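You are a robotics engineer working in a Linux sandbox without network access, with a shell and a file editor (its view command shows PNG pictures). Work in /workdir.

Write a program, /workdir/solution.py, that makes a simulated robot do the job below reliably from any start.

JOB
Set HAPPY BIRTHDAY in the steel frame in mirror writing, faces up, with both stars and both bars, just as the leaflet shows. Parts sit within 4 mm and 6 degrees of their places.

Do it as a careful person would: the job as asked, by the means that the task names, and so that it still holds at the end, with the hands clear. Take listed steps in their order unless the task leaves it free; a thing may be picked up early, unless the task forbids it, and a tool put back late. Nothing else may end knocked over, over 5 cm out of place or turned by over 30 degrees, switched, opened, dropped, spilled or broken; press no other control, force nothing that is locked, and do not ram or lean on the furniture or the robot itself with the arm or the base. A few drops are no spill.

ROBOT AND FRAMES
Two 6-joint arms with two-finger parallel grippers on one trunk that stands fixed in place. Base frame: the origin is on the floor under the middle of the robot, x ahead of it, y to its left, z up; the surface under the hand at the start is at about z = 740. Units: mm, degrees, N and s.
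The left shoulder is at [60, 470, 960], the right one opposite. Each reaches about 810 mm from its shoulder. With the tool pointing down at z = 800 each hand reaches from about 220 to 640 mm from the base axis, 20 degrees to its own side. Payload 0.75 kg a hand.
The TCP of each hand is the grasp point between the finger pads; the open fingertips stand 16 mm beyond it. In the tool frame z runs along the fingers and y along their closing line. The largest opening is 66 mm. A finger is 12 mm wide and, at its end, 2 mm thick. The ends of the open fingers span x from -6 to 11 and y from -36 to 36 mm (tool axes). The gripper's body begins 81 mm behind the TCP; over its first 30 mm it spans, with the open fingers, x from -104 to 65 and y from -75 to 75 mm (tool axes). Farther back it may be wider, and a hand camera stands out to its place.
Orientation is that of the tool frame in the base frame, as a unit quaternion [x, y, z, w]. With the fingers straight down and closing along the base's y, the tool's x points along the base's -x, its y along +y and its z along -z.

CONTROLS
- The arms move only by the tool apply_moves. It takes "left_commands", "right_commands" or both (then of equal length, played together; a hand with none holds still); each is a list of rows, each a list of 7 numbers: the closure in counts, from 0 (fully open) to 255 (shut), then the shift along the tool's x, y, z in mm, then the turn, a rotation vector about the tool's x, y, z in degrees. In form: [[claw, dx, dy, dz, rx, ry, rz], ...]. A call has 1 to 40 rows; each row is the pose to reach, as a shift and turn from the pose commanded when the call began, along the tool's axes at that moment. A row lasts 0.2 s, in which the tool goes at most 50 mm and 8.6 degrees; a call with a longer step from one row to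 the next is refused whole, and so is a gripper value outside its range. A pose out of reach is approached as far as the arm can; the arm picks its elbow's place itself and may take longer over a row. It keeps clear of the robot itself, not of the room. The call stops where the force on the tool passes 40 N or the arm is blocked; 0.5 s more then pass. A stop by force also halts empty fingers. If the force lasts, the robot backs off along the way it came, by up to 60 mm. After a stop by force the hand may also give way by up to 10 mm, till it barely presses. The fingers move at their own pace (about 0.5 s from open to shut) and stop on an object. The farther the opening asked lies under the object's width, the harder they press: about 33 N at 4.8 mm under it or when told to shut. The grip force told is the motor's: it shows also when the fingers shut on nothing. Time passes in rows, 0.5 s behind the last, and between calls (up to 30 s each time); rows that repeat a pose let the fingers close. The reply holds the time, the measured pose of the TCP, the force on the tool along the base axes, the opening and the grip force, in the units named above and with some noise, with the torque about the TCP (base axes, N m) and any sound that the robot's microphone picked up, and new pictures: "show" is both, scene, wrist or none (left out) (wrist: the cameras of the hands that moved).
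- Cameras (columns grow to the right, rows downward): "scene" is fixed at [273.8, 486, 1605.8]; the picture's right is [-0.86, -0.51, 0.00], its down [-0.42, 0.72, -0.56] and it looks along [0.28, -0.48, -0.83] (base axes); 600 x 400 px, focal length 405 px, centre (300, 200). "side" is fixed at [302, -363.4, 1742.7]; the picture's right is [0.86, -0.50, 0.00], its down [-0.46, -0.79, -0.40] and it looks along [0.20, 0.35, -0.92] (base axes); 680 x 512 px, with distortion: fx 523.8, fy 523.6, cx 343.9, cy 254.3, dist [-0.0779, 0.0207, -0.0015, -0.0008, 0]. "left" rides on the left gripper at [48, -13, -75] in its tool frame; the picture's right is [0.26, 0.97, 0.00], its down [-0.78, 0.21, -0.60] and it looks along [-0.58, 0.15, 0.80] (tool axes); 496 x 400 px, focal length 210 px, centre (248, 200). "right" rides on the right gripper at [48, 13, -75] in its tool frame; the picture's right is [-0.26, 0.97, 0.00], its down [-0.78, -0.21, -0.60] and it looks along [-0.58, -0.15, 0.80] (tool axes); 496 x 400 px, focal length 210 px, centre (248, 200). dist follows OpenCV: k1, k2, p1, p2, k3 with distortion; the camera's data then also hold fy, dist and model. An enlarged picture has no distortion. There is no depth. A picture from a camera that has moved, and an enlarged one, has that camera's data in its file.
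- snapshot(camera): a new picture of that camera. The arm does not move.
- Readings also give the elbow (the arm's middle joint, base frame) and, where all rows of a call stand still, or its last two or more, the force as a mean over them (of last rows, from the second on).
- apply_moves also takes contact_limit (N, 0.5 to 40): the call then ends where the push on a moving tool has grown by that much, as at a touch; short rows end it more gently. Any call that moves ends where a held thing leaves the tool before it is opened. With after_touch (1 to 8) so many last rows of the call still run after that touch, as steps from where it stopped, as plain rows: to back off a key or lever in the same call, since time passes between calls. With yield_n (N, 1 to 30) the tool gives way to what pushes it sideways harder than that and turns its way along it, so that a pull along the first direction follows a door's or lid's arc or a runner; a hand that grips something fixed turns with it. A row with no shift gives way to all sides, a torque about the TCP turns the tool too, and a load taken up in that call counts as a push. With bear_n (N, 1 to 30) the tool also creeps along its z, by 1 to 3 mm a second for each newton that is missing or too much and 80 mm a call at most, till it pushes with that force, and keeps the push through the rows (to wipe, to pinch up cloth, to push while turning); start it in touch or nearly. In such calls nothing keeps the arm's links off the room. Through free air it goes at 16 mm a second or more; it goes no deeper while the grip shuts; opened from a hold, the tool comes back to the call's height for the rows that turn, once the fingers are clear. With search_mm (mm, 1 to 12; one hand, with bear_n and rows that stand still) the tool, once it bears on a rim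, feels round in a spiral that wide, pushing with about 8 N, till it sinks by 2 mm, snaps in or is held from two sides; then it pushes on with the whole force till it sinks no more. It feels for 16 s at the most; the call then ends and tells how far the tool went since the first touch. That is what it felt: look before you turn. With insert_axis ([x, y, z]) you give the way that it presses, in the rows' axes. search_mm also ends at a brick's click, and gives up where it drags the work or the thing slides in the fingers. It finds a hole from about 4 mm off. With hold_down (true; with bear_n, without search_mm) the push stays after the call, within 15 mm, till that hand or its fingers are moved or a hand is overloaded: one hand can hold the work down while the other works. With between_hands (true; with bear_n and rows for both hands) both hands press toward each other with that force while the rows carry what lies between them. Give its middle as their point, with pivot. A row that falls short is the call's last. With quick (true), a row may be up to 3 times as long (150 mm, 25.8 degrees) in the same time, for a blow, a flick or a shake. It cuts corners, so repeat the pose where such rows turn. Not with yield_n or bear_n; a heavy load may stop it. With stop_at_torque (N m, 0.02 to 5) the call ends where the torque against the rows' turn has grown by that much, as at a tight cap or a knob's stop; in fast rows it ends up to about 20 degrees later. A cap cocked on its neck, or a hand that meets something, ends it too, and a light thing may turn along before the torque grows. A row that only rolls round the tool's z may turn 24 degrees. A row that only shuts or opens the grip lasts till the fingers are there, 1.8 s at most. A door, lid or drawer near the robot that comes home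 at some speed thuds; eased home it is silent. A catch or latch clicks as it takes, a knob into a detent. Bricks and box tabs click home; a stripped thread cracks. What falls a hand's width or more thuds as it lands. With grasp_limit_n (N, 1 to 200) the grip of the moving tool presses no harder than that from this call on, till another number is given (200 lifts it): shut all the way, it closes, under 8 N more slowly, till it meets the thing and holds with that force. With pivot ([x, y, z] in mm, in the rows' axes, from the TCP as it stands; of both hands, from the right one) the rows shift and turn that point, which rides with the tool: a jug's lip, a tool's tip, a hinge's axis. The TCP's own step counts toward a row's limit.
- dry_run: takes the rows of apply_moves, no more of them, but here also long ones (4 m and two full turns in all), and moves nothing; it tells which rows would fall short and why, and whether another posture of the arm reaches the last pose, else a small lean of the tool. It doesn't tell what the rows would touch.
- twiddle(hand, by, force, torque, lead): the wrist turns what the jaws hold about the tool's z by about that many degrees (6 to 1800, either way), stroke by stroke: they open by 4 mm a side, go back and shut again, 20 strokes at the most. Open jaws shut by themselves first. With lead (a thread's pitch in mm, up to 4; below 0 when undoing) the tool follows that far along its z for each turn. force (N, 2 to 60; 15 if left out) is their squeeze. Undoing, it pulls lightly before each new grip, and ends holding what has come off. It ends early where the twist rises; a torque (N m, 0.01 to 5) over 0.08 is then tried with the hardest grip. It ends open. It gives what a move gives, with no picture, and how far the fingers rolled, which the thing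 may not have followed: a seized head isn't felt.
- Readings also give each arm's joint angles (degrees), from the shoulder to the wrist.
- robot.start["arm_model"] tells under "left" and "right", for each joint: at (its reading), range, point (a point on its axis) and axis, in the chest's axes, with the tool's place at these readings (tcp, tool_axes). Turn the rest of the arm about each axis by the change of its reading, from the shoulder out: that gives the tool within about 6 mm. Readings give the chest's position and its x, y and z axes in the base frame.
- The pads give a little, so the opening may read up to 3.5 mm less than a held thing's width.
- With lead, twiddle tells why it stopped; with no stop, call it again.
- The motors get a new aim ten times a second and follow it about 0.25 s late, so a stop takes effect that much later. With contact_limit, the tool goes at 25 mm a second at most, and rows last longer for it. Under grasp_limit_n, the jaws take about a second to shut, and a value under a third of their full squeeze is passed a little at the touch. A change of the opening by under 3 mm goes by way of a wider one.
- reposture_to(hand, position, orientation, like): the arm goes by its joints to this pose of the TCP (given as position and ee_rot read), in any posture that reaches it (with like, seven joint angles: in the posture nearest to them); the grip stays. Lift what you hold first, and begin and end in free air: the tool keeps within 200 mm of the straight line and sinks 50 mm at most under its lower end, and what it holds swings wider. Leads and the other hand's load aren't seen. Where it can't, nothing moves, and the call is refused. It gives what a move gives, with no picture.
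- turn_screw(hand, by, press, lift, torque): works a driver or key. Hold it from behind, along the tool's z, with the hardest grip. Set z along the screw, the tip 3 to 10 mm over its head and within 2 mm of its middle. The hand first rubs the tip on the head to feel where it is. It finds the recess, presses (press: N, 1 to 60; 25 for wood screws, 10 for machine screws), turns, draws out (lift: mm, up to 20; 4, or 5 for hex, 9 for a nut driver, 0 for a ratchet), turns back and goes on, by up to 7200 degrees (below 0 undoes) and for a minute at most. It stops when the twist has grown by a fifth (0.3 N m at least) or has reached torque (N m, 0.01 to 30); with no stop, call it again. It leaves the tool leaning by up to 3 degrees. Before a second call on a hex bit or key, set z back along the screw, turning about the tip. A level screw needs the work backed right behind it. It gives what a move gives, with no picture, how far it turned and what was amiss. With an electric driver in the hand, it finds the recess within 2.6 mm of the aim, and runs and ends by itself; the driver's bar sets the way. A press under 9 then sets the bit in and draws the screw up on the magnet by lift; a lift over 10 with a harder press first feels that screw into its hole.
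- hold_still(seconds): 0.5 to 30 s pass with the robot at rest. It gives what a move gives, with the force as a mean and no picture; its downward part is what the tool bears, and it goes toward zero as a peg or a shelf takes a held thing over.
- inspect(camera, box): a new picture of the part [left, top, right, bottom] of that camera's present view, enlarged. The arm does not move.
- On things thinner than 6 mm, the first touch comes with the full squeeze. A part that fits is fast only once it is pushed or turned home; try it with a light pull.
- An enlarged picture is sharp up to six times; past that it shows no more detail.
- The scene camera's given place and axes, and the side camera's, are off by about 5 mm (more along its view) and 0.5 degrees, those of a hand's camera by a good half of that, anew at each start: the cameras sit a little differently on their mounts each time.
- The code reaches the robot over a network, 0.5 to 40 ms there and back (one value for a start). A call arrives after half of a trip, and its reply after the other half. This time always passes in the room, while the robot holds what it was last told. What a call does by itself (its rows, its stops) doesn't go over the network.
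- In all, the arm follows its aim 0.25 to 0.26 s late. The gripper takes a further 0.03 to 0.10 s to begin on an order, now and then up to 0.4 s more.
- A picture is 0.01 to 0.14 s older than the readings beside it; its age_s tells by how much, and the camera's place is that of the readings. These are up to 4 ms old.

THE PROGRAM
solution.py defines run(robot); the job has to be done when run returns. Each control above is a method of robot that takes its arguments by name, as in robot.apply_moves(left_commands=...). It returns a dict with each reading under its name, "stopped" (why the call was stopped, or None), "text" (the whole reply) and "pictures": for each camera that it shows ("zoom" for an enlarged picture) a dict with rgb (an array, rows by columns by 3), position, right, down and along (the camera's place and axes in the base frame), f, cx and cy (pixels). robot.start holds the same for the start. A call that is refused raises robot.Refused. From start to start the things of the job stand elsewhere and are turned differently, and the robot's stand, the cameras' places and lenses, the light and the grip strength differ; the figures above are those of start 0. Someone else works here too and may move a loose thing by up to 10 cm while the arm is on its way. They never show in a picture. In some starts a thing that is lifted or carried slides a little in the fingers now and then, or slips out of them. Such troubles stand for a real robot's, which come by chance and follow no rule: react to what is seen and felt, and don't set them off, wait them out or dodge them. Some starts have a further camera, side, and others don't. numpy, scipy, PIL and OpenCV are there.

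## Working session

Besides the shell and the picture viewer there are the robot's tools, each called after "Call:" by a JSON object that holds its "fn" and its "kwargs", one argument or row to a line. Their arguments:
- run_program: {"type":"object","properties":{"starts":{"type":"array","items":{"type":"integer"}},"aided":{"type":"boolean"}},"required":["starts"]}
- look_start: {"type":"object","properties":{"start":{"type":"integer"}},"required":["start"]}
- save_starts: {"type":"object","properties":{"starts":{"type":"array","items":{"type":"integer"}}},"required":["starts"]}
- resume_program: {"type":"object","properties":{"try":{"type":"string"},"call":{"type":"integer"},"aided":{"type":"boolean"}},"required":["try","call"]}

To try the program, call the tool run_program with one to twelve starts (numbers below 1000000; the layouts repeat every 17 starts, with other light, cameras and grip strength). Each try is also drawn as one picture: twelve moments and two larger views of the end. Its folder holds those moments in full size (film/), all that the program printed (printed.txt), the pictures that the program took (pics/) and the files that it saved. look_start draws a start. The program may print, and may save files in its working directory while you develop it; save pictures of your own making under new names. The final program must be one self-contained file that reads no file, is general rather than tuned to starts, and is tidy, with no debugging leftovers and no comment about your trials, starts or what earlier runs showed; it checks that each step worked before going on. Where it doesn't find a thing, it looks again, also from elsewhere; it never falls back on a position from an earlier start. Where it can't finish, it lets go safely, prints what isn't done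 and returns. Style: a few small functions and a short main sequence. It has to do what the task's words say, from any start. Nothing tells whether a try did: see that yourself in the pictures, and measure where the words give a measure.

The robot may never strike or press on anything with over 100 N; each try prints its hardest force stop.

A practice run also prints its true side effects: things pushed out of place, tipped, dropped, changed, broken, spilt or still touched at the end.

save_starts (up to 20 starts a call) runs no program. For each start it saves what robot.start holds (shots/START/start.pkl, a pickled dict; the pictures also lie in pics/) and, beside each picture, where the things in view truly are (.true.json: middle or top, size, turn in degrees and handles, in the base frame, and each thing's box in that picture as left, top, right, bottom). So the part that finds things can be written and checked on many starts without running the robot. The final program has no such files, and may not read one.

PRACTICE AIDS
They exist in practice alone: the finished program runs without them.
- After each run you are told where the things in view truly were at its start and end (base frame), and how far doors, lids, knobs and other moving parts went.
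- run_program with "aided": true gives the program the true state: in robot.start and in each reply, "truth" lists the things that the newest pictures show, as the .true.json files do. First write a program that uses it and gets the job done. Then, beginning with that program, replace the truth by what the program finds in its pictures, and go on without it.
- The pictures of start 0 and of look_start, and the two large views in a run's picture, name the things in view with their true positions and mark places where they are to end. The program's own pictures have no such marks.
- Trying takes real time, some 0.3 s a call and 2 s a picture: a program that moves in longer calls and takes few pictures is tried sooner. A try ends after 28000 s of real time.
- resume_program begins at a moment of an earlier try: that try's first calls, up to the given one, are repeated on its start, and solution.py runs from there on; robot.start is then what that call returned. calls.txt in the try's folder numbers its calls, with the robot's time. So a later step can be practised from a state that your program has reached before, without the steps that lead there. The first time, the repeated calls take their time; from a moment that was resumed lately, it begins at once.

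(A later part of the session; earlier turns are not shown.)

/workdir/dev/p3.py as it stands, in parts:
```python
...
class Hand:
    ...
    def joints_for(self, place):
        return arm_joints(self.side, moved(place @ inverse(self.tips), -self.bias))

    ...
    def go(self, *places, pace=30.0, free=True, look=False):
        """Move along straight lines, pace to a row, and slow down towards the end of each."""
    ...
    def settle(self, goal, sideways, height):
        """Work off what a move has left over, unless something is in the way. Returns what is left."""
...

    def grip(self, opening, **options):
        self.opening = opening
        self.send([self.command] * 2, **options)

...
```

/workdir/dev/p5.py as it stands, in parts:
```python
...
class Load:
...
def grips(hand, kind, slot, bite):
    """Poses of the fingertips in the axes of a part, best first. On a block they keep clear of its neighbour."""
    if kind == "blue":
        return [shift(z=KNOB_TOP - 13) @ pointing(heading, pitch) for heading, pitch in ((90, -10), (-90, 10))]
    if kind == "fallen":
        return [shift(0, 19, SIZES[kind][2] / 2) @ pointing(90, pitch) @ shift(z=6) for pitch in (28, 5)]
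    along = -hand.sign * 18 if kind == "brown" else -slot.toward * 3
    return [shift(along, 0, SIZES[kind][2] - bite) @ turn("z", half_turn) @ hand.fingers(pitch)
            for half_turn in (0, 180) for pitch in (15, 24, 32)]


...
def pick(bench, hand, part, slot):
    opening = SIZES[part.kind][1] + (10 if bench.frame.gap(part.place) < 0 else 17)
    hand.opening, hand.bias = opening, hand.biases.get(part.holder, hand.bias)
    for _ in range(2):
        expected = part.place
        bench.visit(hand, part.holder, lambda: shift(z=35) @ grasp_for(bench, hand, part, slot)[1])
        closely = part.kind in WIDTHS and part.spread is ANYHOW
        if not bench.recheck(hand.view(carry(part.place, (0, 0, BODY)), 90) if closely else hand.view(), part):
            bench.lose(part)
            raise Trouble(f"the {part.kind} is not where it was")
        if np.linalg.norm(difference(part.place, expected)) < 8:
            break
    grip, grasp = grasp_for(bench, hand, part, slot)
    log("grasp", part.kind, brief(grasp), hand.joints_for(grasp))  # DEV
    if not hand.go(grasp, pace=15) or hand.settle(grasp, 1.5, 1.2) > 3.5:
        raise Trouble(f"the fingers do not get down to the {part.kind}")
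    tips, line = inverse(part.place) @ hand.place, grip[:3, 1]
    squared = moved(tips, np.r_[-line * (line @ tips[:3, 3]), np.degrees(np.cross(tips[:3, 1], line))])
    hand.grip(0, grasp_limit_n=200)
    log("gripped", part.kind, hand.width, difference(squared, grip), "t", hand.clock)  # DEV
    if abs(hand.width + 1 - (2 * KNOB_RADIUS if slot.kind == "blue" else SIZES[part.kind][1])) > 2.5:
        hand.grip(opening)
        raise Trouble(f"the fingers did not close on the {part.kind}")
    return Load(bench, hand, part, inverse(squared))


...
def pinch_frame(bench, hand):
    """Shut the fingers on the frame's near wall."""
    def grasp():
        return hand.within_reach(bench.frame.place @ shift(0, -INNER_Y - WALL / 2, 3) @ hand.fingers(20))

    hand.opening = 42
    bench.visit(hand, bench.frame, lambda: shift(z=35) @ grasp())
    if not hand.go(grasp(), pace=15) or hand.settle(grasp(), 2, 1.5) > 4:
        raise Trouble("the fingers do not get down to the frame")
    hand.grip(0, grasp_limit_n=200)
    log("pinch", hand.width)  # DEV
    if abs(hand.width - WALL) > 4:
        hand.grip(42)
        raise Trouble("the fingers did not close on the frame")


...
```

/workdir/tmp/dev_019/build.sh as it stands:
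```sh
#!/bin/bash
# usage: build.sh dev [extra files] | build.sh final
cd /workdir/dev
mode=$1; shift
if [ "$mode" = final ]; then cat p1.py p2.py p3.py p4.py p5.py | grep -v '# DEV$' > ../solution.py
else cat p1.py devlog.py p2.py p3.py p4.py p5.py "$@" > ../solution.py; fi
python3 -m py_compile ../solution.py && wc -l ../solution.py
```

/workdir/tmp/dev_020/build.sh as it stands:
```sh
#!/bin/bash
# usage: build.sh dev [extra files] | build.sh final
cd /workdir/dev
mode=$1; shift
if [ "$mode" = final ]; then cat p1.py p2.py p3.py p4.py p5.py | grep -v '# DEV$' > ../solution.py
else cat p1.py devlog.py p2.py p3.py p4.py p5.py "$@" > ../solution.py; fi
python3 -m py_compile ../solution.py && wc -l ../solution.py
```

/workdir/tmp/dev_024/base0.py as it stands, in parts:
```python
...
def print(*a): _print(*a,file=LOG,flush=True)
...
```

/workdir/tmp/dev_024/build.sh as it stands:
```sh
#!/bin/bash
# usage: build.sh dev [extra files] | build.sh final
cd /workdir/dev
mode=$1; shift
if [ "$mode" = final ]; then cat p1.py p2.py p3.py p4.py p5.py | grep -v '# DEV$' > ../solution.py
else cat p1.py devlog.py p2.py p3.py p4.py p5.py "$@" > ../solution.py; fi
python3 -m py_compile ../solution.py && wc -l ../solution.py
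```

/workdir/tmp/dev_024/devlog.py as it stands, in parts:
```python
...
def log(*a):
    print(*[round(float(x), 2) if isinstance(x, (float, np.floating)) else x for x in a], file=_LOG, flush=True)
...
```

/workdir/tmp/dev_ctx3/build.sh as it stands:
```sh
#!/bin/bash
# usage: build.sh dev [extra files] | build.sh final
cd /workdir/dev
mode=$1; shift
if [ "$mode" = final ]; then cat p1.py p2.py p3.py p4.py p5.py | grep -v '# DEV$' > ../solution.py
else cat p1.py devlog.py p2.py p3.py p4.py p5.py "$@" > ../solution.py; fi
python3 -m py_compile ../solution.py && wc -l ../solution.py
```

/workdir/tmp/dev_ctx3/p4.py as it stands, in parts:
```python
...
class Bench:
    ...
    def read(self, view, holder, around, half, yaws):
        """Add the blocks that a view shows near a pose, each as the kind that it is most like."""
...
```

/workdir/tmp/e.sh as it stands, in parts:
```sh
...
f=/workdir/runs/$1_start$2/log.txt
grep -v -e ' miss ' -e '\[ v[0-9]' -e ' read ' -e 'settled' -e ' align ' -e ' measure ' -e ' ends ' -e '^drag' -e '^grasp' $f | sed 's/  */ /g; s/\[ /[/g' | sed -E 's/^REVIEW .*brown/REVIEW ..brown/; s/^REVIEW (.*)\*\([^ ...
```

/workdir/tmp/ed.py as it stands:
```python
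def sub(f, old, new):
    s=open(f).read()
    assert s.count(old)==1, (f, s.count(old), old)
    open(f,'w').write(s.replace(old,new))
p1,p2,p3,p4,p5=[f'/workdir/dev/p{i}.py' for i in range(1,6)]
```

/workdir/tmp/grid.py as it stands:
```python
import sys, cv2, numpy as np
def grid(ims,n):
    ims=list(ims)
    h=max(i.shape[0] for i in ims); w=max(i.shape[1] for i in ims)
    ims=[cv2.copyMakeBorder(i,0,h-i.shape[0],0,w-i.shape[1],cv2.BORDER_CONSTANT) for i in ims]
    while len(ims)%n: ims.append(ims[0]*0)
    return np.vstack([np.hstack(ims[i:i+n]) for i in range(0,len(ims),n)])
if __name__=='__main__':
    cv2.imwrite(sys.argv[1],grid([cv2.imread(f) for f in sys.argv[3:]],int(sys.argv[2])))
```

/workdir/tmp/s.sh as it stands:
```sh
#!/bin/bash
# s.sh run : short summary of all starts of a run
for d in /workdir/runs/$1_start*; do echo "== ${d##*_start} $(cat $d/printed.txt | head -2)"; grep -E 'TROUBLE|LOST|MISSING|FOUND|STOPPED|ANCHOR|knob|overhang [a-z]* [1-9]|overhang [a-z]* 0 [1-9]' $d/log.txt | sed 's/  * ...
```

View /workdir/tmp/g.png

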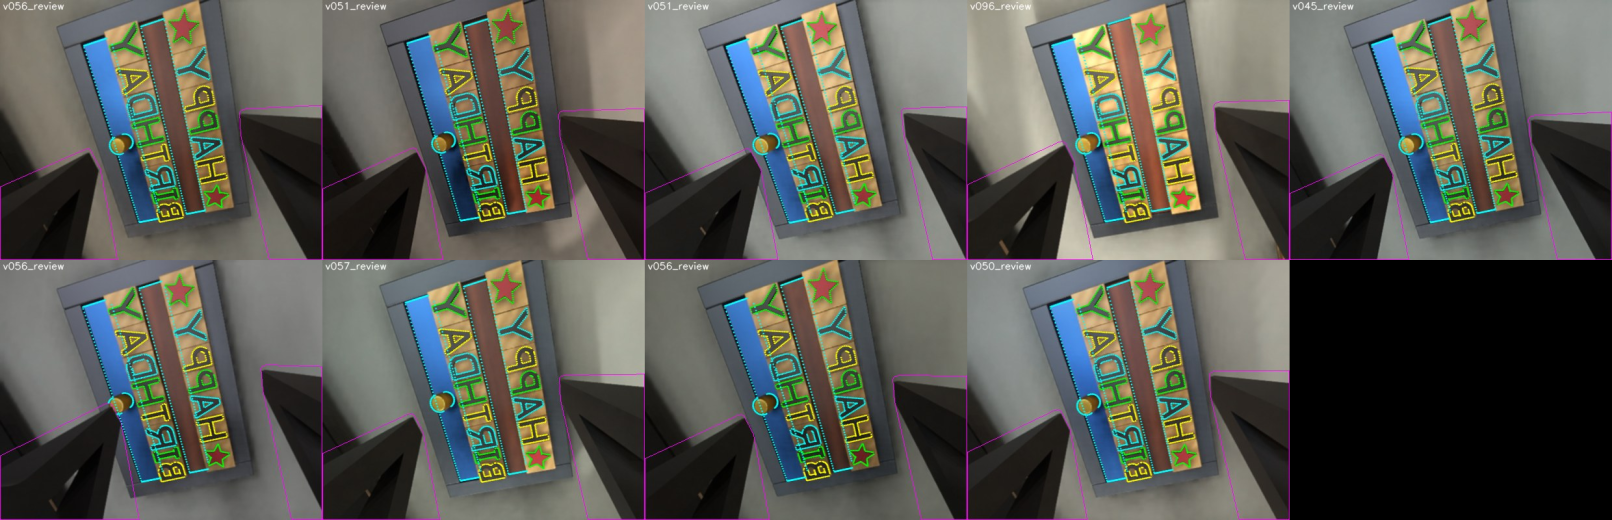

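```bash
cd /workdir; grep -v -e ' miss ' -e 'measure' -e ' align' -e '^grasp' -e ' ends' runs/028_start33/log.txt | sed 's/  */ /g; s/\[ /[/g' | sed -E 's/^REVIEW .*brown/REVIEW ..brown/; s/^REVIEW (.*)\*\([^)]*\) B/REVIEW .. B/' | awk '/gripped R/{p=1} p' | grep -v -e '_fram ' -e settled | head -48 | cut -c1-150
```

```text
gripped R 24.5 [0.21 0. 0.44 0. -0.06 -0. ] t 384.9
 hover R [31.83 -20.43 50.12 0.03 0.07 -0.75] F [-3.5 -5.9 0.5] w 24.0
 steered R [30.58 -20.02 4.32 0.07 0.15 0.15] F [0. 0. 2.1] w 24.0
 slid R [37.5 -20.8 1.49 -0.23 -0.19 0.28] F [3. 6.5 -3.7] w 24.0
 relaxed R [37.19 -20.29 1.6 -0.15 -0.11 0.27] F [0. -0.8 1.4] w 24.0
 [v034_review ]
REVIEW ..brown(0.9 -0.4 0) B(1.0 -8.1 1) I(0.2 -10.4 0) R(-1.7 -8.8 -0) unseen [] t 401.7
gripped T 24.2 [0.94 0. -0.16 -0. 0.03 -0. ] t 412.8
 hover T [10.24 -19.84 46.12 0.48 0.28 -0.37] F [-3.6 -6.4 1.4] w 24.2
 steered T [8.5 -19.85 6.01 0.18 0.26 -0.17] F [0.9 1.3 0.9] w 24.2
 slid T [16. -20.72 3.3 0.15 0.19 0.16] F [3.1 7.2 -3.3] w 24.2
 relaxed T [15.76 -20.36 3.41 0.31 0.2 0.14] F [-1.5 -1. 0.7] w 24.2
 [v036_review ]
REVIEW ..brown(0.9 -0.4 0) B(0.8 -8.1 1) I(0.0 -10.5 -0) R(-3.3 -5.3 -19) T(-7.2 -6.7 -12) unseen [] t 427.8
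gripped T 0.0 [0.7 0. 0.31 0.04 3.79 -0. ] t 450.5
TROUBLE the fingers did not close on the T
 [v037_R ]
 [v038_review ]
 [v039_review ]
 [v040_review ]
 [v041_review ]
REVIEW ..brown(0.9 -0.4 0) B(0.4 -12.5 3) I(-0.4 -16.6 0) R(-3.3 -5.3 -19) T(-21.2 -13.7 3) unseen ['R'] t 470.9
MISSING R [319. -57.25 750. 0. 0. -116.51]
 [v042_seek ]
 [v043_seek ]
 FOUND R [305.12 -56.73 750. 0. 0. 171.49]
 [v044_R ]
TROUBLE the fingers do not get down to the R
 [v045_review ]
REVIEW ..brown(0.9 -0.4 0) B(0.8 -12.4 2) I(-1.6 -15.6 1) T(-21.4 -13.6 3) unseen [] t 505.3
 [v046_R ]
TROUBLE the fingers do not get down to the R
 [v047_review ]
REVIEW ..brown(0.9 -0.4 0) B(0.8 -12.7 2) I(0.0 -15.3 0) T(-22.7 -13.6 3) unseen [] t 535.4
 [v048_R ]
gripped R 24.5 [0.32 0. -0.6 -0. 0.2 0. ] t 551.5
 [v049_righ ]
 hover R [-81.4 -189.36 48.65 -0.09 0.1 2.5 ] F [-4.8 -4.2 0.9] w 24.3
 steered R [-82.97 -191.09 -6.83 0.14 0.19 2.39] F [1.2 1.9 1.4] w 24.3
 relaxed R [-82.4 -192. -7.15 -0.05 0.12 2.74] F [-2. -1.7 -0.4] w 24.3
 [v050_review ]
REVIEW ..brown(0.9 -0.4 0) B(0.8 -12.5 2) I(0.0 -15.2 -0) T(-28.5 -13.0 1) unseen [] t 574.3
gripped T 23.8 [-0.77 0. 1.02 -0. 0.16 -0. ] t 579.2
 [v053_righ ]
 hover T [-24.4 -185.03 51.77 0.86 0.12 2.06] F [3.8 2.5 -2.2] w 23.8
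 steered T [-22.6 -186.9 -6.17 0.03 0.05 2.51] F [1.6 0.1 2.1] w 23.8
 relaxed T [-22.32 -187.92 -6.38 -0.16 -0.02 2.87] F [-1. -0.5 -1.4] w 23.8
 [v054_review ]
```

```bash
cd /workdir; R=runs/028_start33; python3 tmp/grid.py tmp/g.png 3 $R/v034*.jpg $R/v035*.jpg $R/v036*.jpg $R/v037*.jpg $R/v038*.jpg $R/v044*.jpg; python3 -c "
import cv2; im=cv2.imread('tmp/g.png'); cv2.imwrite('tmp/g.png', cv2.resize(im,None,fx=0.9,fy=0.9,interpolation=cv2.INTER_AREA))"; sed 's/  */ /g; s/\[ /[/g' $R/calls.log | awk '$1>418 && $1<452' | cut -c1-130
```

```text
418.9 right cmd [317.23 -27.38 817.36] off [-6.83 -5.12 -9.26 -1.33 0.8 0.4 ] F [-4.6 -5.4 1.3] w 24.2
420.6 right cmd [314.57 -32.37 785.07] off [-3.97 -0.83 -4.07 -0.52 0.22 0.23] F [0.9 1.3 0.9] w 24.2
422.4 right cmd [314.85 -38.9 793.23] off [-6.05 -1.6 -14.93 -1.4 0.74 0.45] F [3.1 7.2 -3.3] w 24.2
423.3 right cmd [313.05 -34.85 789.62] off [-3.95 -5.45 -11.22 -1.29 0.6 0.05] F [-1.5 -1. 0.7] w 24.2
424.5 right cmd [313.05 -34.85 789.62] off [-4.05 -5.35 -11.22 -1.38 0.67 0.14] F [-0.9 -0.1 0.5] w 37.1
426.2 right cmd [312.54 -31.44 836.87] off [-4.04 -9.66 -21.57 -2.39 1.47 -0.03] F [0.5 -1.8 -3.5] w 37.4
427.8 right cmd [349.36 -26.87 889.31] off [-7.26 -6.73 -24.81 -2.51 1.88 0.15] F [-0.5 0.2 -4.2] w 65.7
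430.1 right cmd [314.39 -29.58 820.9 ] off [0.41 -2.92 -4.6 -0.38 0.21 0.26] F [0.7 0.8 2.9] w 34.9
438.9 right cmd [310.02 -28.85 791.05] off [-18.92 5.95 -4.85 -0.35 1.15 0.86] F [-5.8 1.9 2.6] w 34.7
441.6 right cmd [308.62 -28.59 783.53] off [-3.82 2.49 -0.63 0.21 0.04 0.57] F [-1.2 0.6 6.7] w 34.9
442.8 right cmd [315.21 -36.49 779.6 ] off [-10.21 9.39 3.2 0.83 -0.18 1.67] F [-4. 0.8 10.3] w 34.9
443.9 right cmd [317.97 -40.71 776.12] off [-7.77 7.71 1.68 0.6 -0.15 1.46] F [0.1 2.8 5.7] w 34.9
445.1 right cmd [314.08 -34.23 786.22] off [-3.68 1.03 -8.52 -0.68 0.21 0.55] F [0.8 5.3 1.5] w 35.0
446.1 right cmd [312.89 -34.04 786.19] off [-2.69 -0.06 -8.29 -0.79 0.36 0.53] F [1.9 6.4 1. ] w 35.0
447.2 right cmd [310.54 -36.5 776.06] off [-0.34 2.5 1.64 0.3 -0.18 0.35] F [-0.6 1.7 8.8] w 34.9
448.4 right cmd [311.45 -31.64 779.72] off [-1.25 -2.36 -1.92 -0.4 0.13 0.17] F [-2.6 -4.6 6.4] w 35.2
449.3 right cmd [316.71 -32.13 786.8 ] off [-5.71 -2.47 -8.8 -0.95 0.29 0.5 ] F [-1.1 0. 1.5] w 35.0
450.5 right cmd [316.71 -32.13 786.8 ] off [-4.71 -1.47 -5.2 -0.73 0.15 0.59] F [0. 0.9 2.2] w 0.0
451.6 right cmd [316.71 -32.13 786.8 ] off [-4.61 -2.67 -6.5 -0.83 0.66 0.15] F [-1.9 -1.9 1.8] w 35.1
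```

View /workdir/tmp/g.png

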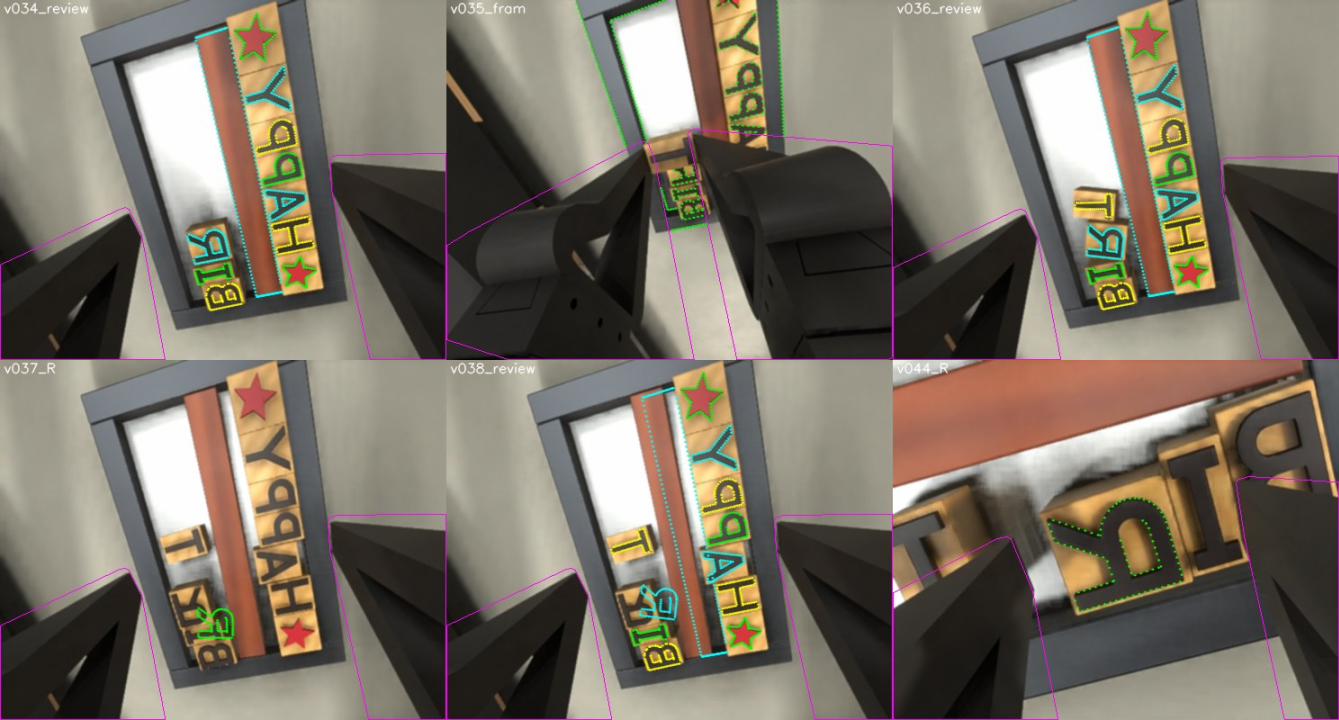

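```bash
cd /workdir; sed 's/  */ /g; s/\[ /[/g' runs/028_start33/log.txt | awk '/t 427.8/{p=1} p' | grep -v -e 'measure [*YPAHBI]' | head -16 | cut -c1-150;  grep -h '^grasp' runs/028_start33/log.txt | sed 's/  */ /g; s/\[ /[/g' | tail -n +12 | head -12 | cut -c1-130
```

```text
 right miss [-0.31 -2.01 -2.81 -0.27 0.39 -0.16] dq [-0.16 0.15 0.27 0.21 0.05 -0.09] way [-1. -1. -1. 1. 1. -1.] t 427.8
 align right frame [3.95 -1.47 7.61 0.46 2.29 -0.93] 1.0
 measure R [1.02 2.94 0. 0. 0. 4.43] 0.45 0.21
 measure R [0.59 -0.07 0. 0. 0. -0.6 ] 1.0 0.92
 measure T [-5.38 3.31 0. 0. 0. -11.95] 0.76 0.83
 [v036_review ]
REVIEW *(0.2 -0.4 0) Y(0.5 -0.3 0) P(0.7 -0.2 -0) P(0.7 -0.2 0) A(0.8 -0.2 0) H(1.0 -0.3 -0) *(1.6 -0.4 -0) brown(0.9 -0.4 0) B(0.8 -8.1 1) I(0.0 -10.
 right miss [0.94 2.56 4.23 0.69 -0.52 0.45] dq [0.05 -0.41 -0.04 0.04 -0.4 -0.44] way [1. 1. 1. -1. -1. 1.] t 430.1
 align right frame [5.55 -3.52 5.95 0.06 2.14 -1.67] 0.92
 measure T [0.21 -0.05 0. 0. 0. -4.48] 1.0 0.92
grasp T [321.85 -31.41 765.5 170.34 -18.83 68.92] [64.1 34.38 10.51 -22.05 25.9 -166.77]
 right miss [-3.89 6.85 5.22 0.85 -0.38 0.72] dq [0.73 -0.39 -0.31 -0.13 -0.22 0.17] way [1. 1. 1. -1. -1. -1.] t 441.6
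 right miss [-3.69 5.85 5.12 0.74 -0.17 0.57] dq [0.61 -0.43 -0.27 0.3 -0.07 -0.16] way [-1. 1. 1. 1. 1. -1.] t 442.8
 right miss [1.51 -0.05 0.12 0.02 -0.08 -0.18] dq [-0.12 0.07 -0.15 -0.15 0.06 0.16] way [-1. 1. 1. -1. 1. 1.] t 443.9
 right miss [1.71 -0.25 0.02 -0.07 -0.15 -0.21] dq [-0.11 0.1 -0.18 -0.33 0.14 0.31] way [1. -1. 1. 1. -1. -1.] t 445.1
 right miss [1.51 -1.15 0.22 -0.13 0.1 -0.09] dq [-0.25 -0.03 -0.05 0.36 0.18 -0.5 ] way [1. -1. 1. 1. -1. -1.] t 446.1
grasp T [529.07 -225.76 760. 180. -15. 87.58] [23.13 43.71 -9.71 13.81 49.69 106.37]
grasp T [321.85 -31.41 765.5 170.34 -18.83 68.92] [64.1 34.38 10.51 -22.05 25.9 -166.77]
grasp R [307.42 -56.34 765.93 -179.46 -11.38 -6.5 ] [65.88 36.69 2.43 -17.59 45.94 -97.77]
grasp R [307.83 -50.32 765.55 -179.32 -10.51 -6.33] [65.76 37.64 0.7 -16.26 46.77 -99.01]
grasp R [308.78 -43.61 765.32 -179.31 -10.54 -6.66] [66.01 38.62 -1.22 -16.13 47.73 -98.71]
grasp T [317. -10.07 765.5 -180. -15. 83.27] [59.84 38.98 -1.17 6.5 38.21 149.73]
grasp I [306.61 -72.57 765.5 -180. -15. 80.45] [56.95 30.2 16.49 8.81 28.6 147.21]
grasp B [300.8 -76.26 765.5 -180. -15. 81.75] [57.35 29.44 18.03 8.97 28.03 146.34]
grasp B [314.65 -346.14 754.13 -179.01 -13.17 89.08] [17.58 15.13 49.63 24.5 23.65 85.03]
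grasp I [369.5 -327.04 753.14 -178.87 -13.53 89.1 ] [17.92 21.43 36.97 21.03 29.56 88.84]
grasp R [368.24 -208.26 752.04 -179.52 -12.11 89.77] [36.68 27.37 24.64 13.23 31.67 114.36]
grasp T [371.25 -268.63 752.29 -179.79 -12.85 90.18] [27.7 23.77 32.24 18.29 28.88 100.26]
```

```bash
cd /workdir; cat > tmp/tw.py <<'EOF'
import glob, re, sys, numpy as np, collections
S = collections.defaultdict(list)
for f in sorted(sum([glob.glob(f'runs/{r}_*/log.txt') for r in sys.argv[1:]], [])):
    seen = 0
    for l in open(f):
        if l.startswith('REVIEW'):
            ps = re.findall(r'(\S+)\((\S+) (\S+) (\S+)\)', l)
            if len(ps) > seen:
                seen = len(ps)
                S[seen, ps[-1][0]].append([float(v) for v in ps[-1][1:]] + [float(v) for v in ps[max(-2, -len(ps))][1:]])
np.set_printoptions(precision=1, suppress=True, linewidth=200)
for k, v in sorted(S.items()):
    v = np.array(v)
    print(k, len(v), 'x', v[:, 0].mean().round(1), v[:, 0].std().round(1), 'y', v[:, 1].mean().round(1), v[:, 1].std().round(1), 'own', np.sort(abs(v[:, 2]))[-4:], 'nb', np.sort(abs(v[:, 5]))[-4:])
EOF
python3 tmp/tw.py 020 021 024 025 026 028
```

```text
(1, '*') 33 x 0.7 0.5 y -6.3 1.4 own [1. 1. 1. 1.] nb [1. 1. 1. 1.]
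(2, 'Y') 33 x 0.9 0.6 y -6.6 1.0 own [1. 1. 1. 1.] nb [0. 0. 0. 0.]
(3, 'P') 33 x 0.9 0.5 y -6.3 1.1 own [1. 1. 1. 1.] nb [0. 0. 1. 1.]
(4, 'P') 33 x 0.8 0.4 y -6.4 1.1 own [0. 0. 1. 2.] nb [0. 0. 1. 1.]
(5, 'A') 33 x 1.6 1.5 y -7.7 1.7 own [ 4.  4.  7. 12.] nb [ 4.  4.  8. 10.]
(6, 'H') 33 x 1.3 1.5 y -8.1 1.9 own [2. 3. 8. 9.] nb [2. 4. 6. 7.]
(7, '*') 33 x 1.0 0.4 y -5.9 1.1 own [1. 1. 1. 1.] nb [0. 1. 1. 2.]
(8, 'brown') 33 x 0.2 1.5 y -22.3 2.1 own [1. 1. 1. 1.] nb [1. 1. 1. 1.]
(9, 'B') 33 x -0.5 0.8 y -9.6 1.6 own [1. 1. 1. 2.] nb [0. 0. 1. 1.]
(10, 'I') 33 x -0.4 0.7 y -8.9 1.6 own [1. 1. 1. 1.] nb [1. 1. 1. 1.]
(11, 'R') 33 x -0.7 0.8 y -9.6 2.0 own [1. 1. 1. 1.] nb [1. 1. 1. 1.]
(12, 'T') 33 x -2.6 2.3 y -9.6 1.9 own [ 8. 10. 12. 15.] nb [10. 10. 12. 19.]
(13, 'H') 33 x -0.5 0.4 y -8.8 1.7 own [1. 1. 1. 2.] nb [1. 2. 2. 2.]
(14, 'D') 33 x -0.5 0.8 y -9.5 1.5 own [0. 1. 1. 1.] nb [0. 1. 1. 1.]
(15, 'A') 33 x -0.8 0.8 y -9.4 1.6 own [1. 1. 1. 2.] nb [1. 1. 1. 1.]
(16, 'Y') 33 x -0.9 0.4 y -10.7 2.0 own [1. 1. 1. 3.] nb [1. 1. 1. 1.]
(17, 'blue') 33 x -0.7 2.1 y -1.8 1.1 own [0. 1. 3. 5.] nb [0. 0. 0. 0.]
```

```bash
cd /workdir; cat > tmp/e1.py <<'EOF'
exec(open('/workdir/tmp/ed.py').read())
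sub(p3, '''    def grip(self, opening, **options):
''', '''    def descend(self, goal, sideways, height):
        """Come down on a pose from above it, unless the wrist would swing round. Tells whether it got there."""
        if abs(self.joints_for(goal)[5] - self.joints[5]) > 30:
            return False
        return self.go(goal, pace=15) and self.settle(goal, sideways, height) < 2 + sideways

    def grip(self, opening, **options):
''')
sub(p5, '''    if not hand.go(grasp, pace=15) or hand.settle(grasp, 1.5, 1.2) > 3.5:
''', '''    if not hand.descend(grasp, 1.5, 1.2):
''')
sub(p5, '''    if not hand.go(grasp(), pace=15) or hand.settle(grasp(), 2, 1.5) > 4:
''', '''    if not hand.descend(grasp(), 2, 1.5):
''')
sub(p5, '''    """Poses of the fingertips in the axes of a part, best first. On a block they keep clear of its neighbour."""
''', '''    """Poses of the fingertips in the axes of a part, best first.

    On a block they keep away from its neighbour, the more so where the wrist leans over that.
    """
''')
sub(p5, '''    along = -hand.sign * 18 if kind == "brown" else -slot.toward * 3
''', '''    along = -hand.sign * 18 if kind == "brown" else -slot.toward * (3 if slot.toward == hand.sign else 6.5)
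''')
EOF
python3 tmp/e1.py; dev/build.sh dev
```

```text
1478 ../solution.py
```

Call:
{"fn": "run_program", "kwargs": {
  "starts": [39,40,41,42,43,44,45,50]
}}

```text
start 39: the program ran to its end; ended at 572 s after 359 calls; force stops 0; side effects: none; picture: runs/029_start39/film.png
truly, at the start (base frame, mm): steel type frame middle [592.0, -54.0, 751.0], turned -58.0 degrees; star ornament middle [466.0, -286.0, 760.0], turned -81.0 degrees; wood letter h middle [523.0, 151.0, 760.0], turned -91.0 degrees; wood letter a middle [587.0, 290.0, 760.0], turned -91.0 degrees; wood letter p middle [588.0, -266.0, 760.0], turned -81.0 degrees; wood letter p middle [600.0, -335.0, 760.0], turned -81.0 degrees; wood letter y middle [538.0, -345.0, 760.0], turned -81.0 degrees; star ornament middle [477.0, -355.0, 760.0], turned -81.0 degrees; wood letter b middle [585.0, 150.0, 760.0], turned -91.0 degrees; wood letter i middle [462.0, 222.0, 760.0], turned -91.0 degrees; wood letter r middle [611.0, -404.0, 760.0], turned -81.0 degrees; wood letter t middle [527.0, -276.0, 760.0], turned -81.0 degrees; wood letter h middle [463.0, 292.0, 760.0], turned -91.0 degrees; wood letter d middle [525.0, 291.0, 760.0], turned -91.0 degrees; wood letter a middle [586.0, 220.0, 760.0], turned -91.0 degrees; wood letter y middle [550.0, -414.0, 760.0], turned -81.0 degrees
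truly, at the end (base frame, mm): steel type frame middle [321.0, -24.0, 751.0], turned -93.0 degrees; star ornament middle [357.0, 40.0, 761.0], turned -93.0 degrees; wood letter h middle [310.0, -21.0, 761.0], turned -93.0 degrees; wood letter a middle [312.0, 20.0, 761.0], turned -93.0 degrees; wood letter p middle [354.0, -7.0, 761.0], turned -93.0 degrees; wood letter p middle [353.0, -25.0, 761.0], turned -93.0 degrees; wood letter y middle [314.0, 43.0, 761.0], turned -93.0 degrees; star ornament middle [350.0, -89.0, 761.0], turned -93.0 degrees; wood letter b middle [306.0, -92.0, 761.0], turned -93.0 degrees; wood letter i middle [307.0, -76.0, 761.0], turned -93.0 degrees; wood letter r middle [308.0, -59.0, 761.0], turned -93.0 degrees; wood letter t middle [309.0, -40.0, 761.0], turned -93.0 degrees; wood letter h middle [351.0, -65.0, 761.0], turned -93.0 degrees; wood letter d middle [311.0, 0.0, 761.0], turned -93.0 degrees; wood letter a middle [352.0, -44.0, 761.0], turned -93.0 degrees; wood letter y middle [356.0, 14.0, 761.0], turned -93.0 degrees

start 40: the program ran to its end; ended at 591 s after 375 calls; force stops 0; side effects: none; picture: runs/029_start40/film.png
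truly, at the start (base frame, mm): steel type frame middle [562.0, -64.0, 751.0], turned -84.0 degrees; star ornament middle [467.0, -257.0, 760.0], turned -87.0 degrees; wood letter h middle [535.0, 135.0, 760.0], turned -90.0 degrees; wood letter a middle [597.0, 275.0, 760.0], turned -90.0 degrees; wood letter p middle [591.0, -252.0, 760.0], turned -87.0 degrees; wood letter p middle [594.0, -322.0, 760.0], turned -87.0 degrees; wood letter y middle [532.0, -324.0, 760.0], turned -87.0 degrees; star ornament middle [470.0, -327.0, 760.0], turned -87.0 degrees; wood letter b middle [597.0, 135.0, 760.0], turned -90.0 degrees; wood letter i middle [473.0, 205.0, 760.0], turned -90.0 degrees; wood letter r middle [597.0, -391.0, 760.0], turned -87.0 degrees; wood letter t middle [529.0, -254.0, 760.0], turned -87.0 degrees; wood letter h middle [473.0, 275.0, 760.0], turned -90.0 degrees; wood letter d middle [535.0, 275.0, 760.0], turned -90.0 degrees; wood letter a middle [597.0, 205.0, 760.0], turned -90.0 degrees; wood letter y middle [535.0, -394.0, 760.0], turned -87.0 degrees
truly, at the end (base frame, mm): steel type frame middle [328.0, -57.0, 751.0], turned -102.0 degrees; star ornament middle [373.0, 0.0, 761.0], turned -102.0 degrees; wood letter h middle [317.0, -53.0, 761.0], turned -102.0 degrees; wood letter a middle [326.0, -13.0, 761.0], turned -102.0 degrees; wood letter p middle [359.0, -63.0, 761.0], turned -102.0 degrees; wood letter p middle [363.0, -46.0, 761.0], turned -102.0 degrees; wood letter y middle [367.0, -26.0, 761.0], turned -102.0 degrees; star ornament middle [346.0, -127.0, 761.0], turned -102.0 degrees; wood letter b middle [303.0, -123.0, 761.0], turned -102.0 degrees; wood letter i middle [306.0, -108.0, 761.0], turned -102.0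 degrees; wood letter r middle [309.0, -91.0, 761.0], turned -102.0 degrees; wood letter t middle [313.0, -72.0, 761.0], turned -102.0 degrees; wood letter h middle [351.0, -103.0, 761.0], turned -102.0 degrees; wood letter d middle [321.0, -33.0, 761.0], turned -102.0 degrees; wood letter a middle [356.0, -82.0, 761.0], turned -102.0 degrees; wood letter y middle [330.0, 9.0, 761.0], turned -102.0 degrees

start 41: the program ran to its end; ended at 580 s after 369 calls; force stops 0; side effects: none; picture: runs/029_start41/film.png
truly, at the start (base frame, mm): steel type frame middle [616.0, -41.0, 751.0], turned -68.0 degrees; star ornament middle [459.0, -263.0, 760.0], turned -89.0 degrees; wood letter h middle [531.0, 165.0, 760.0], turned -90.0 degrees; wood letter a middle [594.0, 305.0, 760.0], turned -90.0 degrees; wood letter p middle [583.0, -260.0, 760.0], turned -89.0 degrees; wood letter p middle [585.0, -330.0, 760.0], turned -89.0 degrees; wood letter y middle [523.0, -331.0, 760.0], turned -89.0 degrees; star ornament middle [461.0, -333.0, 760.0], turned -89.0 degrees; wood letter b middle [593.0, 165.0, 760.0], turned -90.0 degrees; wood letter i middle [470.0, 236.0, 760.0], turned -90.0 degrees; wood letter r middle [586.0, -400.0, 760.0], turned -89.0 degrees; wood letter t middle [521.0, -261.0, 760.0], turned -89.0 degrees; wood letter h middle [470.0, 306.0, 760.0], turned -90.0 degrees; wood letter d middle [532.0, 305.0, 760.0], turned -90.0 degrees; wood letter a middle [594.0, 235.0, 760.0], turned -90.0 degrees; wood letter y middle [524.0, -401.0, 760.0], turned -89.0 degrees
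truly, at the end (base frame, mm): steel type frame middle [319.0, -22.0, 751.0], turned -97.0 degrees; star ornament middle [359.0, 38.0, 761.0], turned -97.0 degrees; wood letter h middle [308.0, -19.0, 761.0], turned -97.0 degrees; wood letter a middle [313.0, 21.0, 761.0], turned -97.0 degrees; wood letter p middle [353.0, -9.0, 761.0], turned -97.0 degrees; wood letter p middle [351.0, -26.0, 761.0], turned -97.0 degrees; wood letter y middle [356.0, 12.0, 761.0], turned -97.0 degrees; star ornament middle [342.0, -90.0, 761.0], turned -97.0 degrees; wood letter b middle [299.0, -89.0, 761.0], turned -97.0 degrees; wood letter i middle [301.0, -74.0, 761.0], turned -97.0 degrees; wood letter r middle [303.0, -57.0, 761.0], turned -97.0 degrees; wood letter t middle [305.0, -38.0, 761.0], turned -97.0 degrees; wood letter h middle [346.0, -66.0, 761.0], turned -97.0 degrees; wood letter d middle [311.0, 1.0, 761.0], turned -97.0 degrees; wood letter a middle [348.0, -45.0, 761.0], turned -97.0 degrees; wood letter y middle [316.0, 44.0, 761.0], turned -97.0 degrees

start 42: the program ran to its end; ended at 580 s after 363 calls; force stops 0; side effects: none; picture: runs/029_start42/film.png
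truly, at the start (base frame, mm): steel type frame middle [529.0, -68.0, 751.0], turned -99.0 degrees; star ornament middle [470.0, -268.0, 760.0], turned -82.0 degrees; wood letter h middle [536.0, 108.0, 760.0], turned -85.0 degrees; wood letter a middle [586.0, 253.0, 760.0], turned -85.0 degrees; wood letter p middle [593.0, -251.0, 760.0], turned -82.0 degrees; wood letter p middle [602.0, -320.0, 760.0], turned -82.0 degrees; wood letter y middle [541.0, -329.0, 760.0], turned -82.0 degrees; star ornament middle [480.0, -337.0, 760.0], turned -82.0 degrees; wood letter b middle [597.0, 113.0, 760.0], turned -85.0 degrees; wood letter i middle [468.0, 173.0, 760.0], turned -85.0 degrees; wood letter r middle [612.0, -390.0, 760.0], turned -82.0 degrees; wood letter t middle [531.0, -260.0, 760.0], turned -82.0 degrees; wood letter h middle [462.0, 243.0, 760.0], turned -85.0 degrees; wood letter d middle [524.0, 248.0, 760.0], turned -85.0 degrees; wood letter a middle [592.0, 183.0, 760.0], turned -85.0 degrees; wood letter y middle [551.0, -398.0, 760.0], turned -82.0 degrees
truly, at the end (base frame, mm): steel type frame middle [311.0, -59.0, 751.0], turned -99.0 degrees; star ornament middle [353.0, 0.0, 761.0], turned -99.0 degrees; wood letter h middle [300.0, -55.0, 761.0], turned -99.0 degrees; wood letter a middle [340.0, -83.0, 761.0], turned -99.0 degrees; wood letter p middle [346.0, -47.0, 761.0], turned -99.0 degrees; wood letter p middle [343.0, -64.0, 761.0], turned -99.0 degrees; wood letter y middle [349.0, -26.0, 761.0], turned -99.0 degrees; star ornament middle [333.0, -128.0, 761.0], turned -99.0 degrees; wood letter b middle [290.0, -126.0, 761.0], turned -99.0 degrees; wood letter i middle [292.0, -111.0, 761.0], turned -99.0 degrees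; wood letter r middle [295.0, -94.0, 761.0], turned -99.0 degrees; wood letter t middle [298.0, -74.0, 761.0], turned -99.0 degrees; wood letter h middle [337.0, -104.0, 761.0], turned -99.0 degrees; wood letter d middle [304.0, -35.0, 761.0], turned -99.0 degrees; wood letter a middle [307.0, -15.0, 761.0], turned -99.0 degrees; wood letter y middle [310.0, 7.0, 761.0], turned -99.0 degrees

start 43: the program ran to its end; ended at 613 s after 387 calls; force stops 0; side effects: none; picture: runs/029_start43/film.png
truly, at the start (base frame, mm): steel type frame middle [597.0, -71.0, 751.0], turned -87.0 degrees; star ornament middle [473.0, -245.0, 760.0], turned -90.0 degrees; wood letter h middle [527.0, 113.0, 760.0], turned -91.0 degrees; wood letter a middle [592.0, 252.0, 760.0], turned -91.0 degrees; wood letter p middle [597.0, -245.0, 760.0], turned -90.0 degrees; wood letter p middle [597.0, -315.0, 760.0], turned -90.0 degrees; wood letter y middle [535.0, -315.0, 760.0], turned -90.0 degrees; star ornament middle [473.0, -315.0, 760.0], turned -90.0 degrees; wood letter b middle [589.0, 112.0, 760.0], turned -91.0 degrees; wood letter i middle [466.0, 185.0, 760.0], turned -91.0 degrees; wood letter r middle [597.0, -385.0, 760.0], turned -90.0 degrees; wood letter t middle [535.0, -245.0, 760.0], turned -90.0 degrees; wood letter h middle [468.0, 255.0, 760.0], turned -91.0 degrees; wood letter d middle [530.0, 253.0, 760.0], turned -91.0 degrees; wood letter a middle [590.0, 182.0, 760.0], turned -91.0 degrees; wood letter y middle [535.0, -385.0, 760.0], turned -90.0 degrees
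truly, at the end (base frame, mm): steel type frame middle [318.0, -42.0, 751.0], turned -98.0 degrees; star ornament middle [359.0, 18.0, 761.0], turned -98.0 degrees; wood letter h middle [307.0, -38.0, 761.0], turned -98.0 degrees; wood letter a middle [313.0, 2.0, 761.0], turned -98.0 degrees; wood letter p middle [353.0, -29.0, 761.0], turned -98.0 degrees; wood letter p middle [350.0, -46.0, 761.0], turned -98.0 degrees; wood letter y middle [356.0, -8.0, 761.0], turned -98.0 degrees; star ornament middle [341.0, -110.0, 761.0], turned -98.0 degrees; wood letter b middle [298.0, -109.0, 761.0], turned -98.0 degrees; wood letter i middle [300.0, -94.0, 761.0], turned -98.0 degrees; wood letter r middle [302.0, -76.0, 761.0], turned -98.0 degrees; wood letter t middle [305.0, -57.0, 761.0], turned -98.0 degrees; wood letter h middle [345.0, -86.0, 761.0], turned -98.0 degrees; wood letter d middle [310.0, -18.0, 761.0], turned -98.0 degrees; wood letter a middle [348.0, -65.0, 761.0], turned -98.0 degrees; wood letter y middle [316.0, 24.0, 761.0], turned -98.0 degrees

start 44: the program ran to its end; ended at 576 s after 362 calls; force stops 0; side effects: none; picture: runs/029_start44/film.png
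truly, at the start (base frame, mm): steel type frame middle [612.0, -51.0, 751.0], turned -107.0 degrees; star ornament middle [466.0, -274.0, 760.0], turned -94.0 degrees; wood letter h middle [535.0, 135.0, 760.0], turned -90.0 degrees; wood letter a middle [597.0, 275.0, 760.0], turned -90.0 degrees; wood letter p middle [590.0, -282.0, 760.0], turned -94.0 degrees; wood letter p middle [585.0, -352.0, 760.0], turned -94.0 degrees; wood letter y middle [523.0, -347.0, 760.0], turned -94.0 degrees; star ornament middle [461.0, -343.0, 760.0], turned -94.0 degrees; wood letter b middle [597.0, 135.0, 760.0], turned -90.0 degrees; wood letter i middle [473.0, 205.0, 760.0], turned -90.0 degrees; wood letter r middle [580.0, -421.0, 760.0], turned -94.0 degrees; wood letter t middle [528.0, -278.0, 760.0], turned -94.0 degrees; wood letter h middle [473.0, 275.0, 760.0], turned -90.0 degrees; wood letter d middle [535.0, 275.0, 760.0], turned -90.0 degrees; wood letter a middle [597.0, 205.0, 760.0], turned -90.0 degrees; wood letter y middle [518.0, -417.0, 760.0], turned -94.0 degrees
truly, at the end (base frame, mm): steel type frame middle [326.0, -18.0, 751.0], turned -96.0 degrees; star ornament middle [365.0, 44.0, 761.0], turned -96.0 degrees; wood letter h middle [315.0, -14.0, 761.0], turned -96.0 degrees; wood letter a middle [320.0, 26.0, 761.0], turned -96.0 degrees; wood letter p middle [358.0, -20.0, 761.0], turned -96.0 degrees; wood letter p middle [360.0, -3.0, 761.0], turned -96.0 degrees; wood letter y middle [322.0, 48.0, 761.0], turned -96.0 degrees; star ornament middle [352.0, -84.0, 761.0], turned -96.0 degrees; wood letter b middle [308.0, -85.0, 761.0], turned -96.0 degrees; wood letter i middle [310.0, -70.0, 761.0], turned -96.0 degrees; wood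 letter r middle [312.0, -53.0, 761.0], turned -96.0 degrees; wood letter t middle [314.0, -33.0, 761.0], turned -96.0 degrees; wood letter h middle [354.0, -60.0, 761.0], turned -96.0 degrees; wood letter d middle [318.0, 6.0, 761.0], turned -96.0 degrees; wood letter a middle [357.0, -39.0, 761.0], turned -96.0 degrees; wood letter y middle [362.0, 18.0, 761.0], turned -96.0 degrees

start 45: the program ran to its end; ended at 568 s after 353 calls; force stops 0; side effects: none; picture: runs/029_start45/film.png
truly, at the start (base frame, mm): steel type frame middle [560.0, -41.0, 751.0], turned -63.0 degrees; star ornament middle [478.0, -222.0, 760.0], turned -89.0 degrees; wood letter h middle [526.0, 144.0, 760.0], turned -92.0 degrees; wood letter a middle [594.0, 281.0, 760.0], turned -92.0 degrees; wood letter p middle [602.0, -220.0, 760.0], turned -89.0 degrees; wood letter p middle [604.0, -290.0, 760.0], turned -89.0 degrees; wood letter y middle [542.0, -291.0, 760.0], turned -89.0 degrees; star ornament middle [480.0, -292.0, 760.0], turned -89.0 degrees; wood letter b middle [588.0, 141.0, 760.0], turned -92.0 degrees; wood letter i middle [467.0, 216.0, 760.0], turned -92.0 degrees; wood letter r middle [605.0, -359.0, 760.0], turned -89.0 degrees; wood letter t middle [540.0, -221.0, 760.0], turned -89.0 degrees; wood letter h middle [470.0, 286.0, 760.0], turned -92.0 degrees; wood letter d middle [532.0, 283.0, 760.0], turned -92.0 degrees; wood letter a middle [591.0, 211.0, 760.0], turned -92.0 degrees; wood letter y middle [543.0, -361.0, 760.0], turned -89.0 degrees
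truly, at the end (base frame, mm): steel type frame middle [341.0, -47.0, 751.0], turned -95.0 degrees; star ornament middle [379.0, 15.0, 761.0], turned -95.0 degrees; wood letter h middle [330.0, -43.0, 761.0], turned -95.0 degrees; wood letter a middle [334.0, -3.0, 761.0], turned -95.0 degrees; wood letter p middle [374.0, -32.0, 761.0], turned -95.0 degrees; wood letter p middle [373.0, -49.0, 761.0], turned -95.0 degrees; wood letter y middle [376.0, -11.0, 761.0], turned -95.0 degrees; star ornament middle [367.0, -113.0, 761.0], turned -95.0 degrees; wood letter b middle [323.0, -114.0, 761.0], turned -95.0 degrees; wood letter i middle [324.0, -99.0, 761.0], turned -95.0 degrees; wood letter r middle [326.0, -82.0, 761.0], turned -95.0 degrees; wood letter t middle [328.0, -62.0, 761.0], turned -95.0 degrees; wood letter h middle [369.0, -89.0, 761.0], turned -95.0 degrees; wood letter d middle [332.0, -23.0, 761.0], turned -95.0 degrees; wood letter a middle [371.0, -68.0, 761.0], turned -95.0 degrees; wood letter y middle [336.0, 19.0, 761.0], turned -95.0 degrees

start 50: the program ran to its end; ended at 584 s after 375 calls; force stops 0; side effects: none; picture: runs/029_start50/film.png
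truly, at the start (base frame, mm): steel type frame middle [603.0, -57.0, 751.0], turned -80.0 degrees; star ornament middle [468.0, -227.0, 760.0], turned -92.0 degrees; wood letter h middle [539.0, 152.0, 760.0], turned -90.0 degrees; wood letter a middle [602.0, 292.0, 760.0], turned -90.0 degrees; wood letter p middle [592.0, -231.0, 760.0], turned -92.0 degrees; wood letter p middle [589.0, -301.0, 760.0], turned -92.0 degrees; wood letter y middle [527.0, -299.0, 760.0], turned -92.0 degrees; star ornament middle [465.0, -296.0, 760.0], turned -92.0 degrees; wood letter b middle [601.0, 152.0, 760.0], turned -90.0 degrees; wood letter i middle [478.0, 222.0, 760.0], turned -90.0 degrees; wood letter r middle [586.0, -371.0, 760.0], turned -92.0 degrees; wood letter t middle [530.0, -229.0, 760.0], turned -92.0 degrees; wood letter h middle [478.0, 292.0, 760.0], turned -90.0 degrees; wood letter d middle [540.0, 292.0, 760.0], turned -90.0 degrees; wood letter a middle [602.0, 222.0, 760.0], turned -90.0 degrees; wood letter y middle [524.0, -369.0, 760.0], turned -92.0 degrees
truly, at the end (base frame, mm): steel type frame middle [336.0, -28.0, 751.0], turned -97.0 degrees; star ornament middle [376.0, 32.0, 761.0], turned -97.0 degrees; wood letter h middle [325.0, -24.0, 761.0], turned -97.0 degrees; wood letter a middle [331.0, 16.0, 761.0], turned -97.0 degrees; wood letter p middle [370.0, -14.0, 761.0], turned -97.0 degrees; wood letter p middle [368.0, -31.0, 761.0], turned -97.0 degrees; wood letter y middle [373.0, 7.0, 761.0], turned -97.0 degrees; star ornament middle [360.0, -96.0, 761.0], turned -97.0 degrees; wood letter b middle [316.0, -95.0, 761.0], turned -97.0 degrees; wood letter i middle [318.0, -80.0, 761.0], turned -97.0 degrees; wood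 letter r middle [320.0, -63.0, 761.0], turned -97.0 degrees; wood letter t middle [323.0, -43.0, 761.0], turned -97.0 degrees; wood letter h middle [363.0, -71.0, 761.0], turned -97.0 degrees; wood letter d middle [328.0, -4.0, 761.0], turned -97.0 degrees; wood letter a middle [366.0, -50.0, 761.0], turned -97.0 degrees; wood letter y middle [333.0, 38.0, 761.0], turned -97.0 degrees
```

```bash
cd /workdir; N=9 tmp/s.sh 029 | grep -v -e ANCHOR | cut -c1-80; python3 tmp/tw.py 029 | grep -E "'A'|'H'|'T'|'R'|'Y'"
```

```text
== 39 
 knob [0.85 -34.56 0. 0. 0. 0. ] 0.95
== 40 
 knob [1.14 -34.73 0. 0. 0. 0. ] 0.98
== 41 
 knob [1.22 -34.58 0. 0. 0. -0. ] 1.0
== 42 
 knob [1.3 -34.96 0. 0. 0. 0. ] 0.92
== 43 
 STOPPED stopped in row 6 (right hand): the held thing left the tool; the comman
 STOPPED stopped in row 7 (right hand): the held thing left the tool; the comman
TROUBLE the fingers do not get down to the H
 knob [1.46 -35.09 0. 0. 0. 0. ] 0.98
== 44 
 STOPPED stopped in row 4 (right hand): the held thing left the tool; the comman
TROUBLE the fingers do not get down to the P
 knob [1.48 -34.05 0. 0. 0. 0. ] 1.0
== 45 
 knob [0.91 -35.01 0. 0. 0. 0. ] 1.0
== 50 
 knob [0.88 -34.99 0. 0. 0. 0. ] 1.0
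(2, 'Y') 8 x 1.0 0.4 y -5.6 0.7 own [0. 0. 0. 1.] nb [0. 0. 0. 0.]
(5, 'A') 8 x 0.8 0.4 y -7.6 0.9 own [0. 0. 0. 1.] nb [0. 0. 0. 0.]
(6, 'H') 8 x 1.0 0.4 y -7.6 1.3 own [0. 0. 0. 1.] nb [0. 0. 0. 0.]
(11, 'R') 8 x -1.0 0.7 y -9.4 0.6 own [1. 1. 1. 1.] nb [0. 0. 0. 0.]
(12, 'T') 8 x -0.8 0.3 y -9.5 1.0 own [0. 0. 1. 1.] nb [1. 1. 1. 1.]
(13, 'H') 8 x -0.4 0.8 y -9.6 0.4 own [0. 0. 0. 1.] nb [0. 0. 0. 0.]
(15, 'A') 8 x -0.5 0.9 y -9.9 1.2 own [0. 0. 1. 1.] nb [0. 0. 1. 1.]
(16, 'Y') 8 x -0.8 0.4 y -10.2 1.5 own [0. 1. 1. 1.] nb [0. 0. 0. 1.]
```

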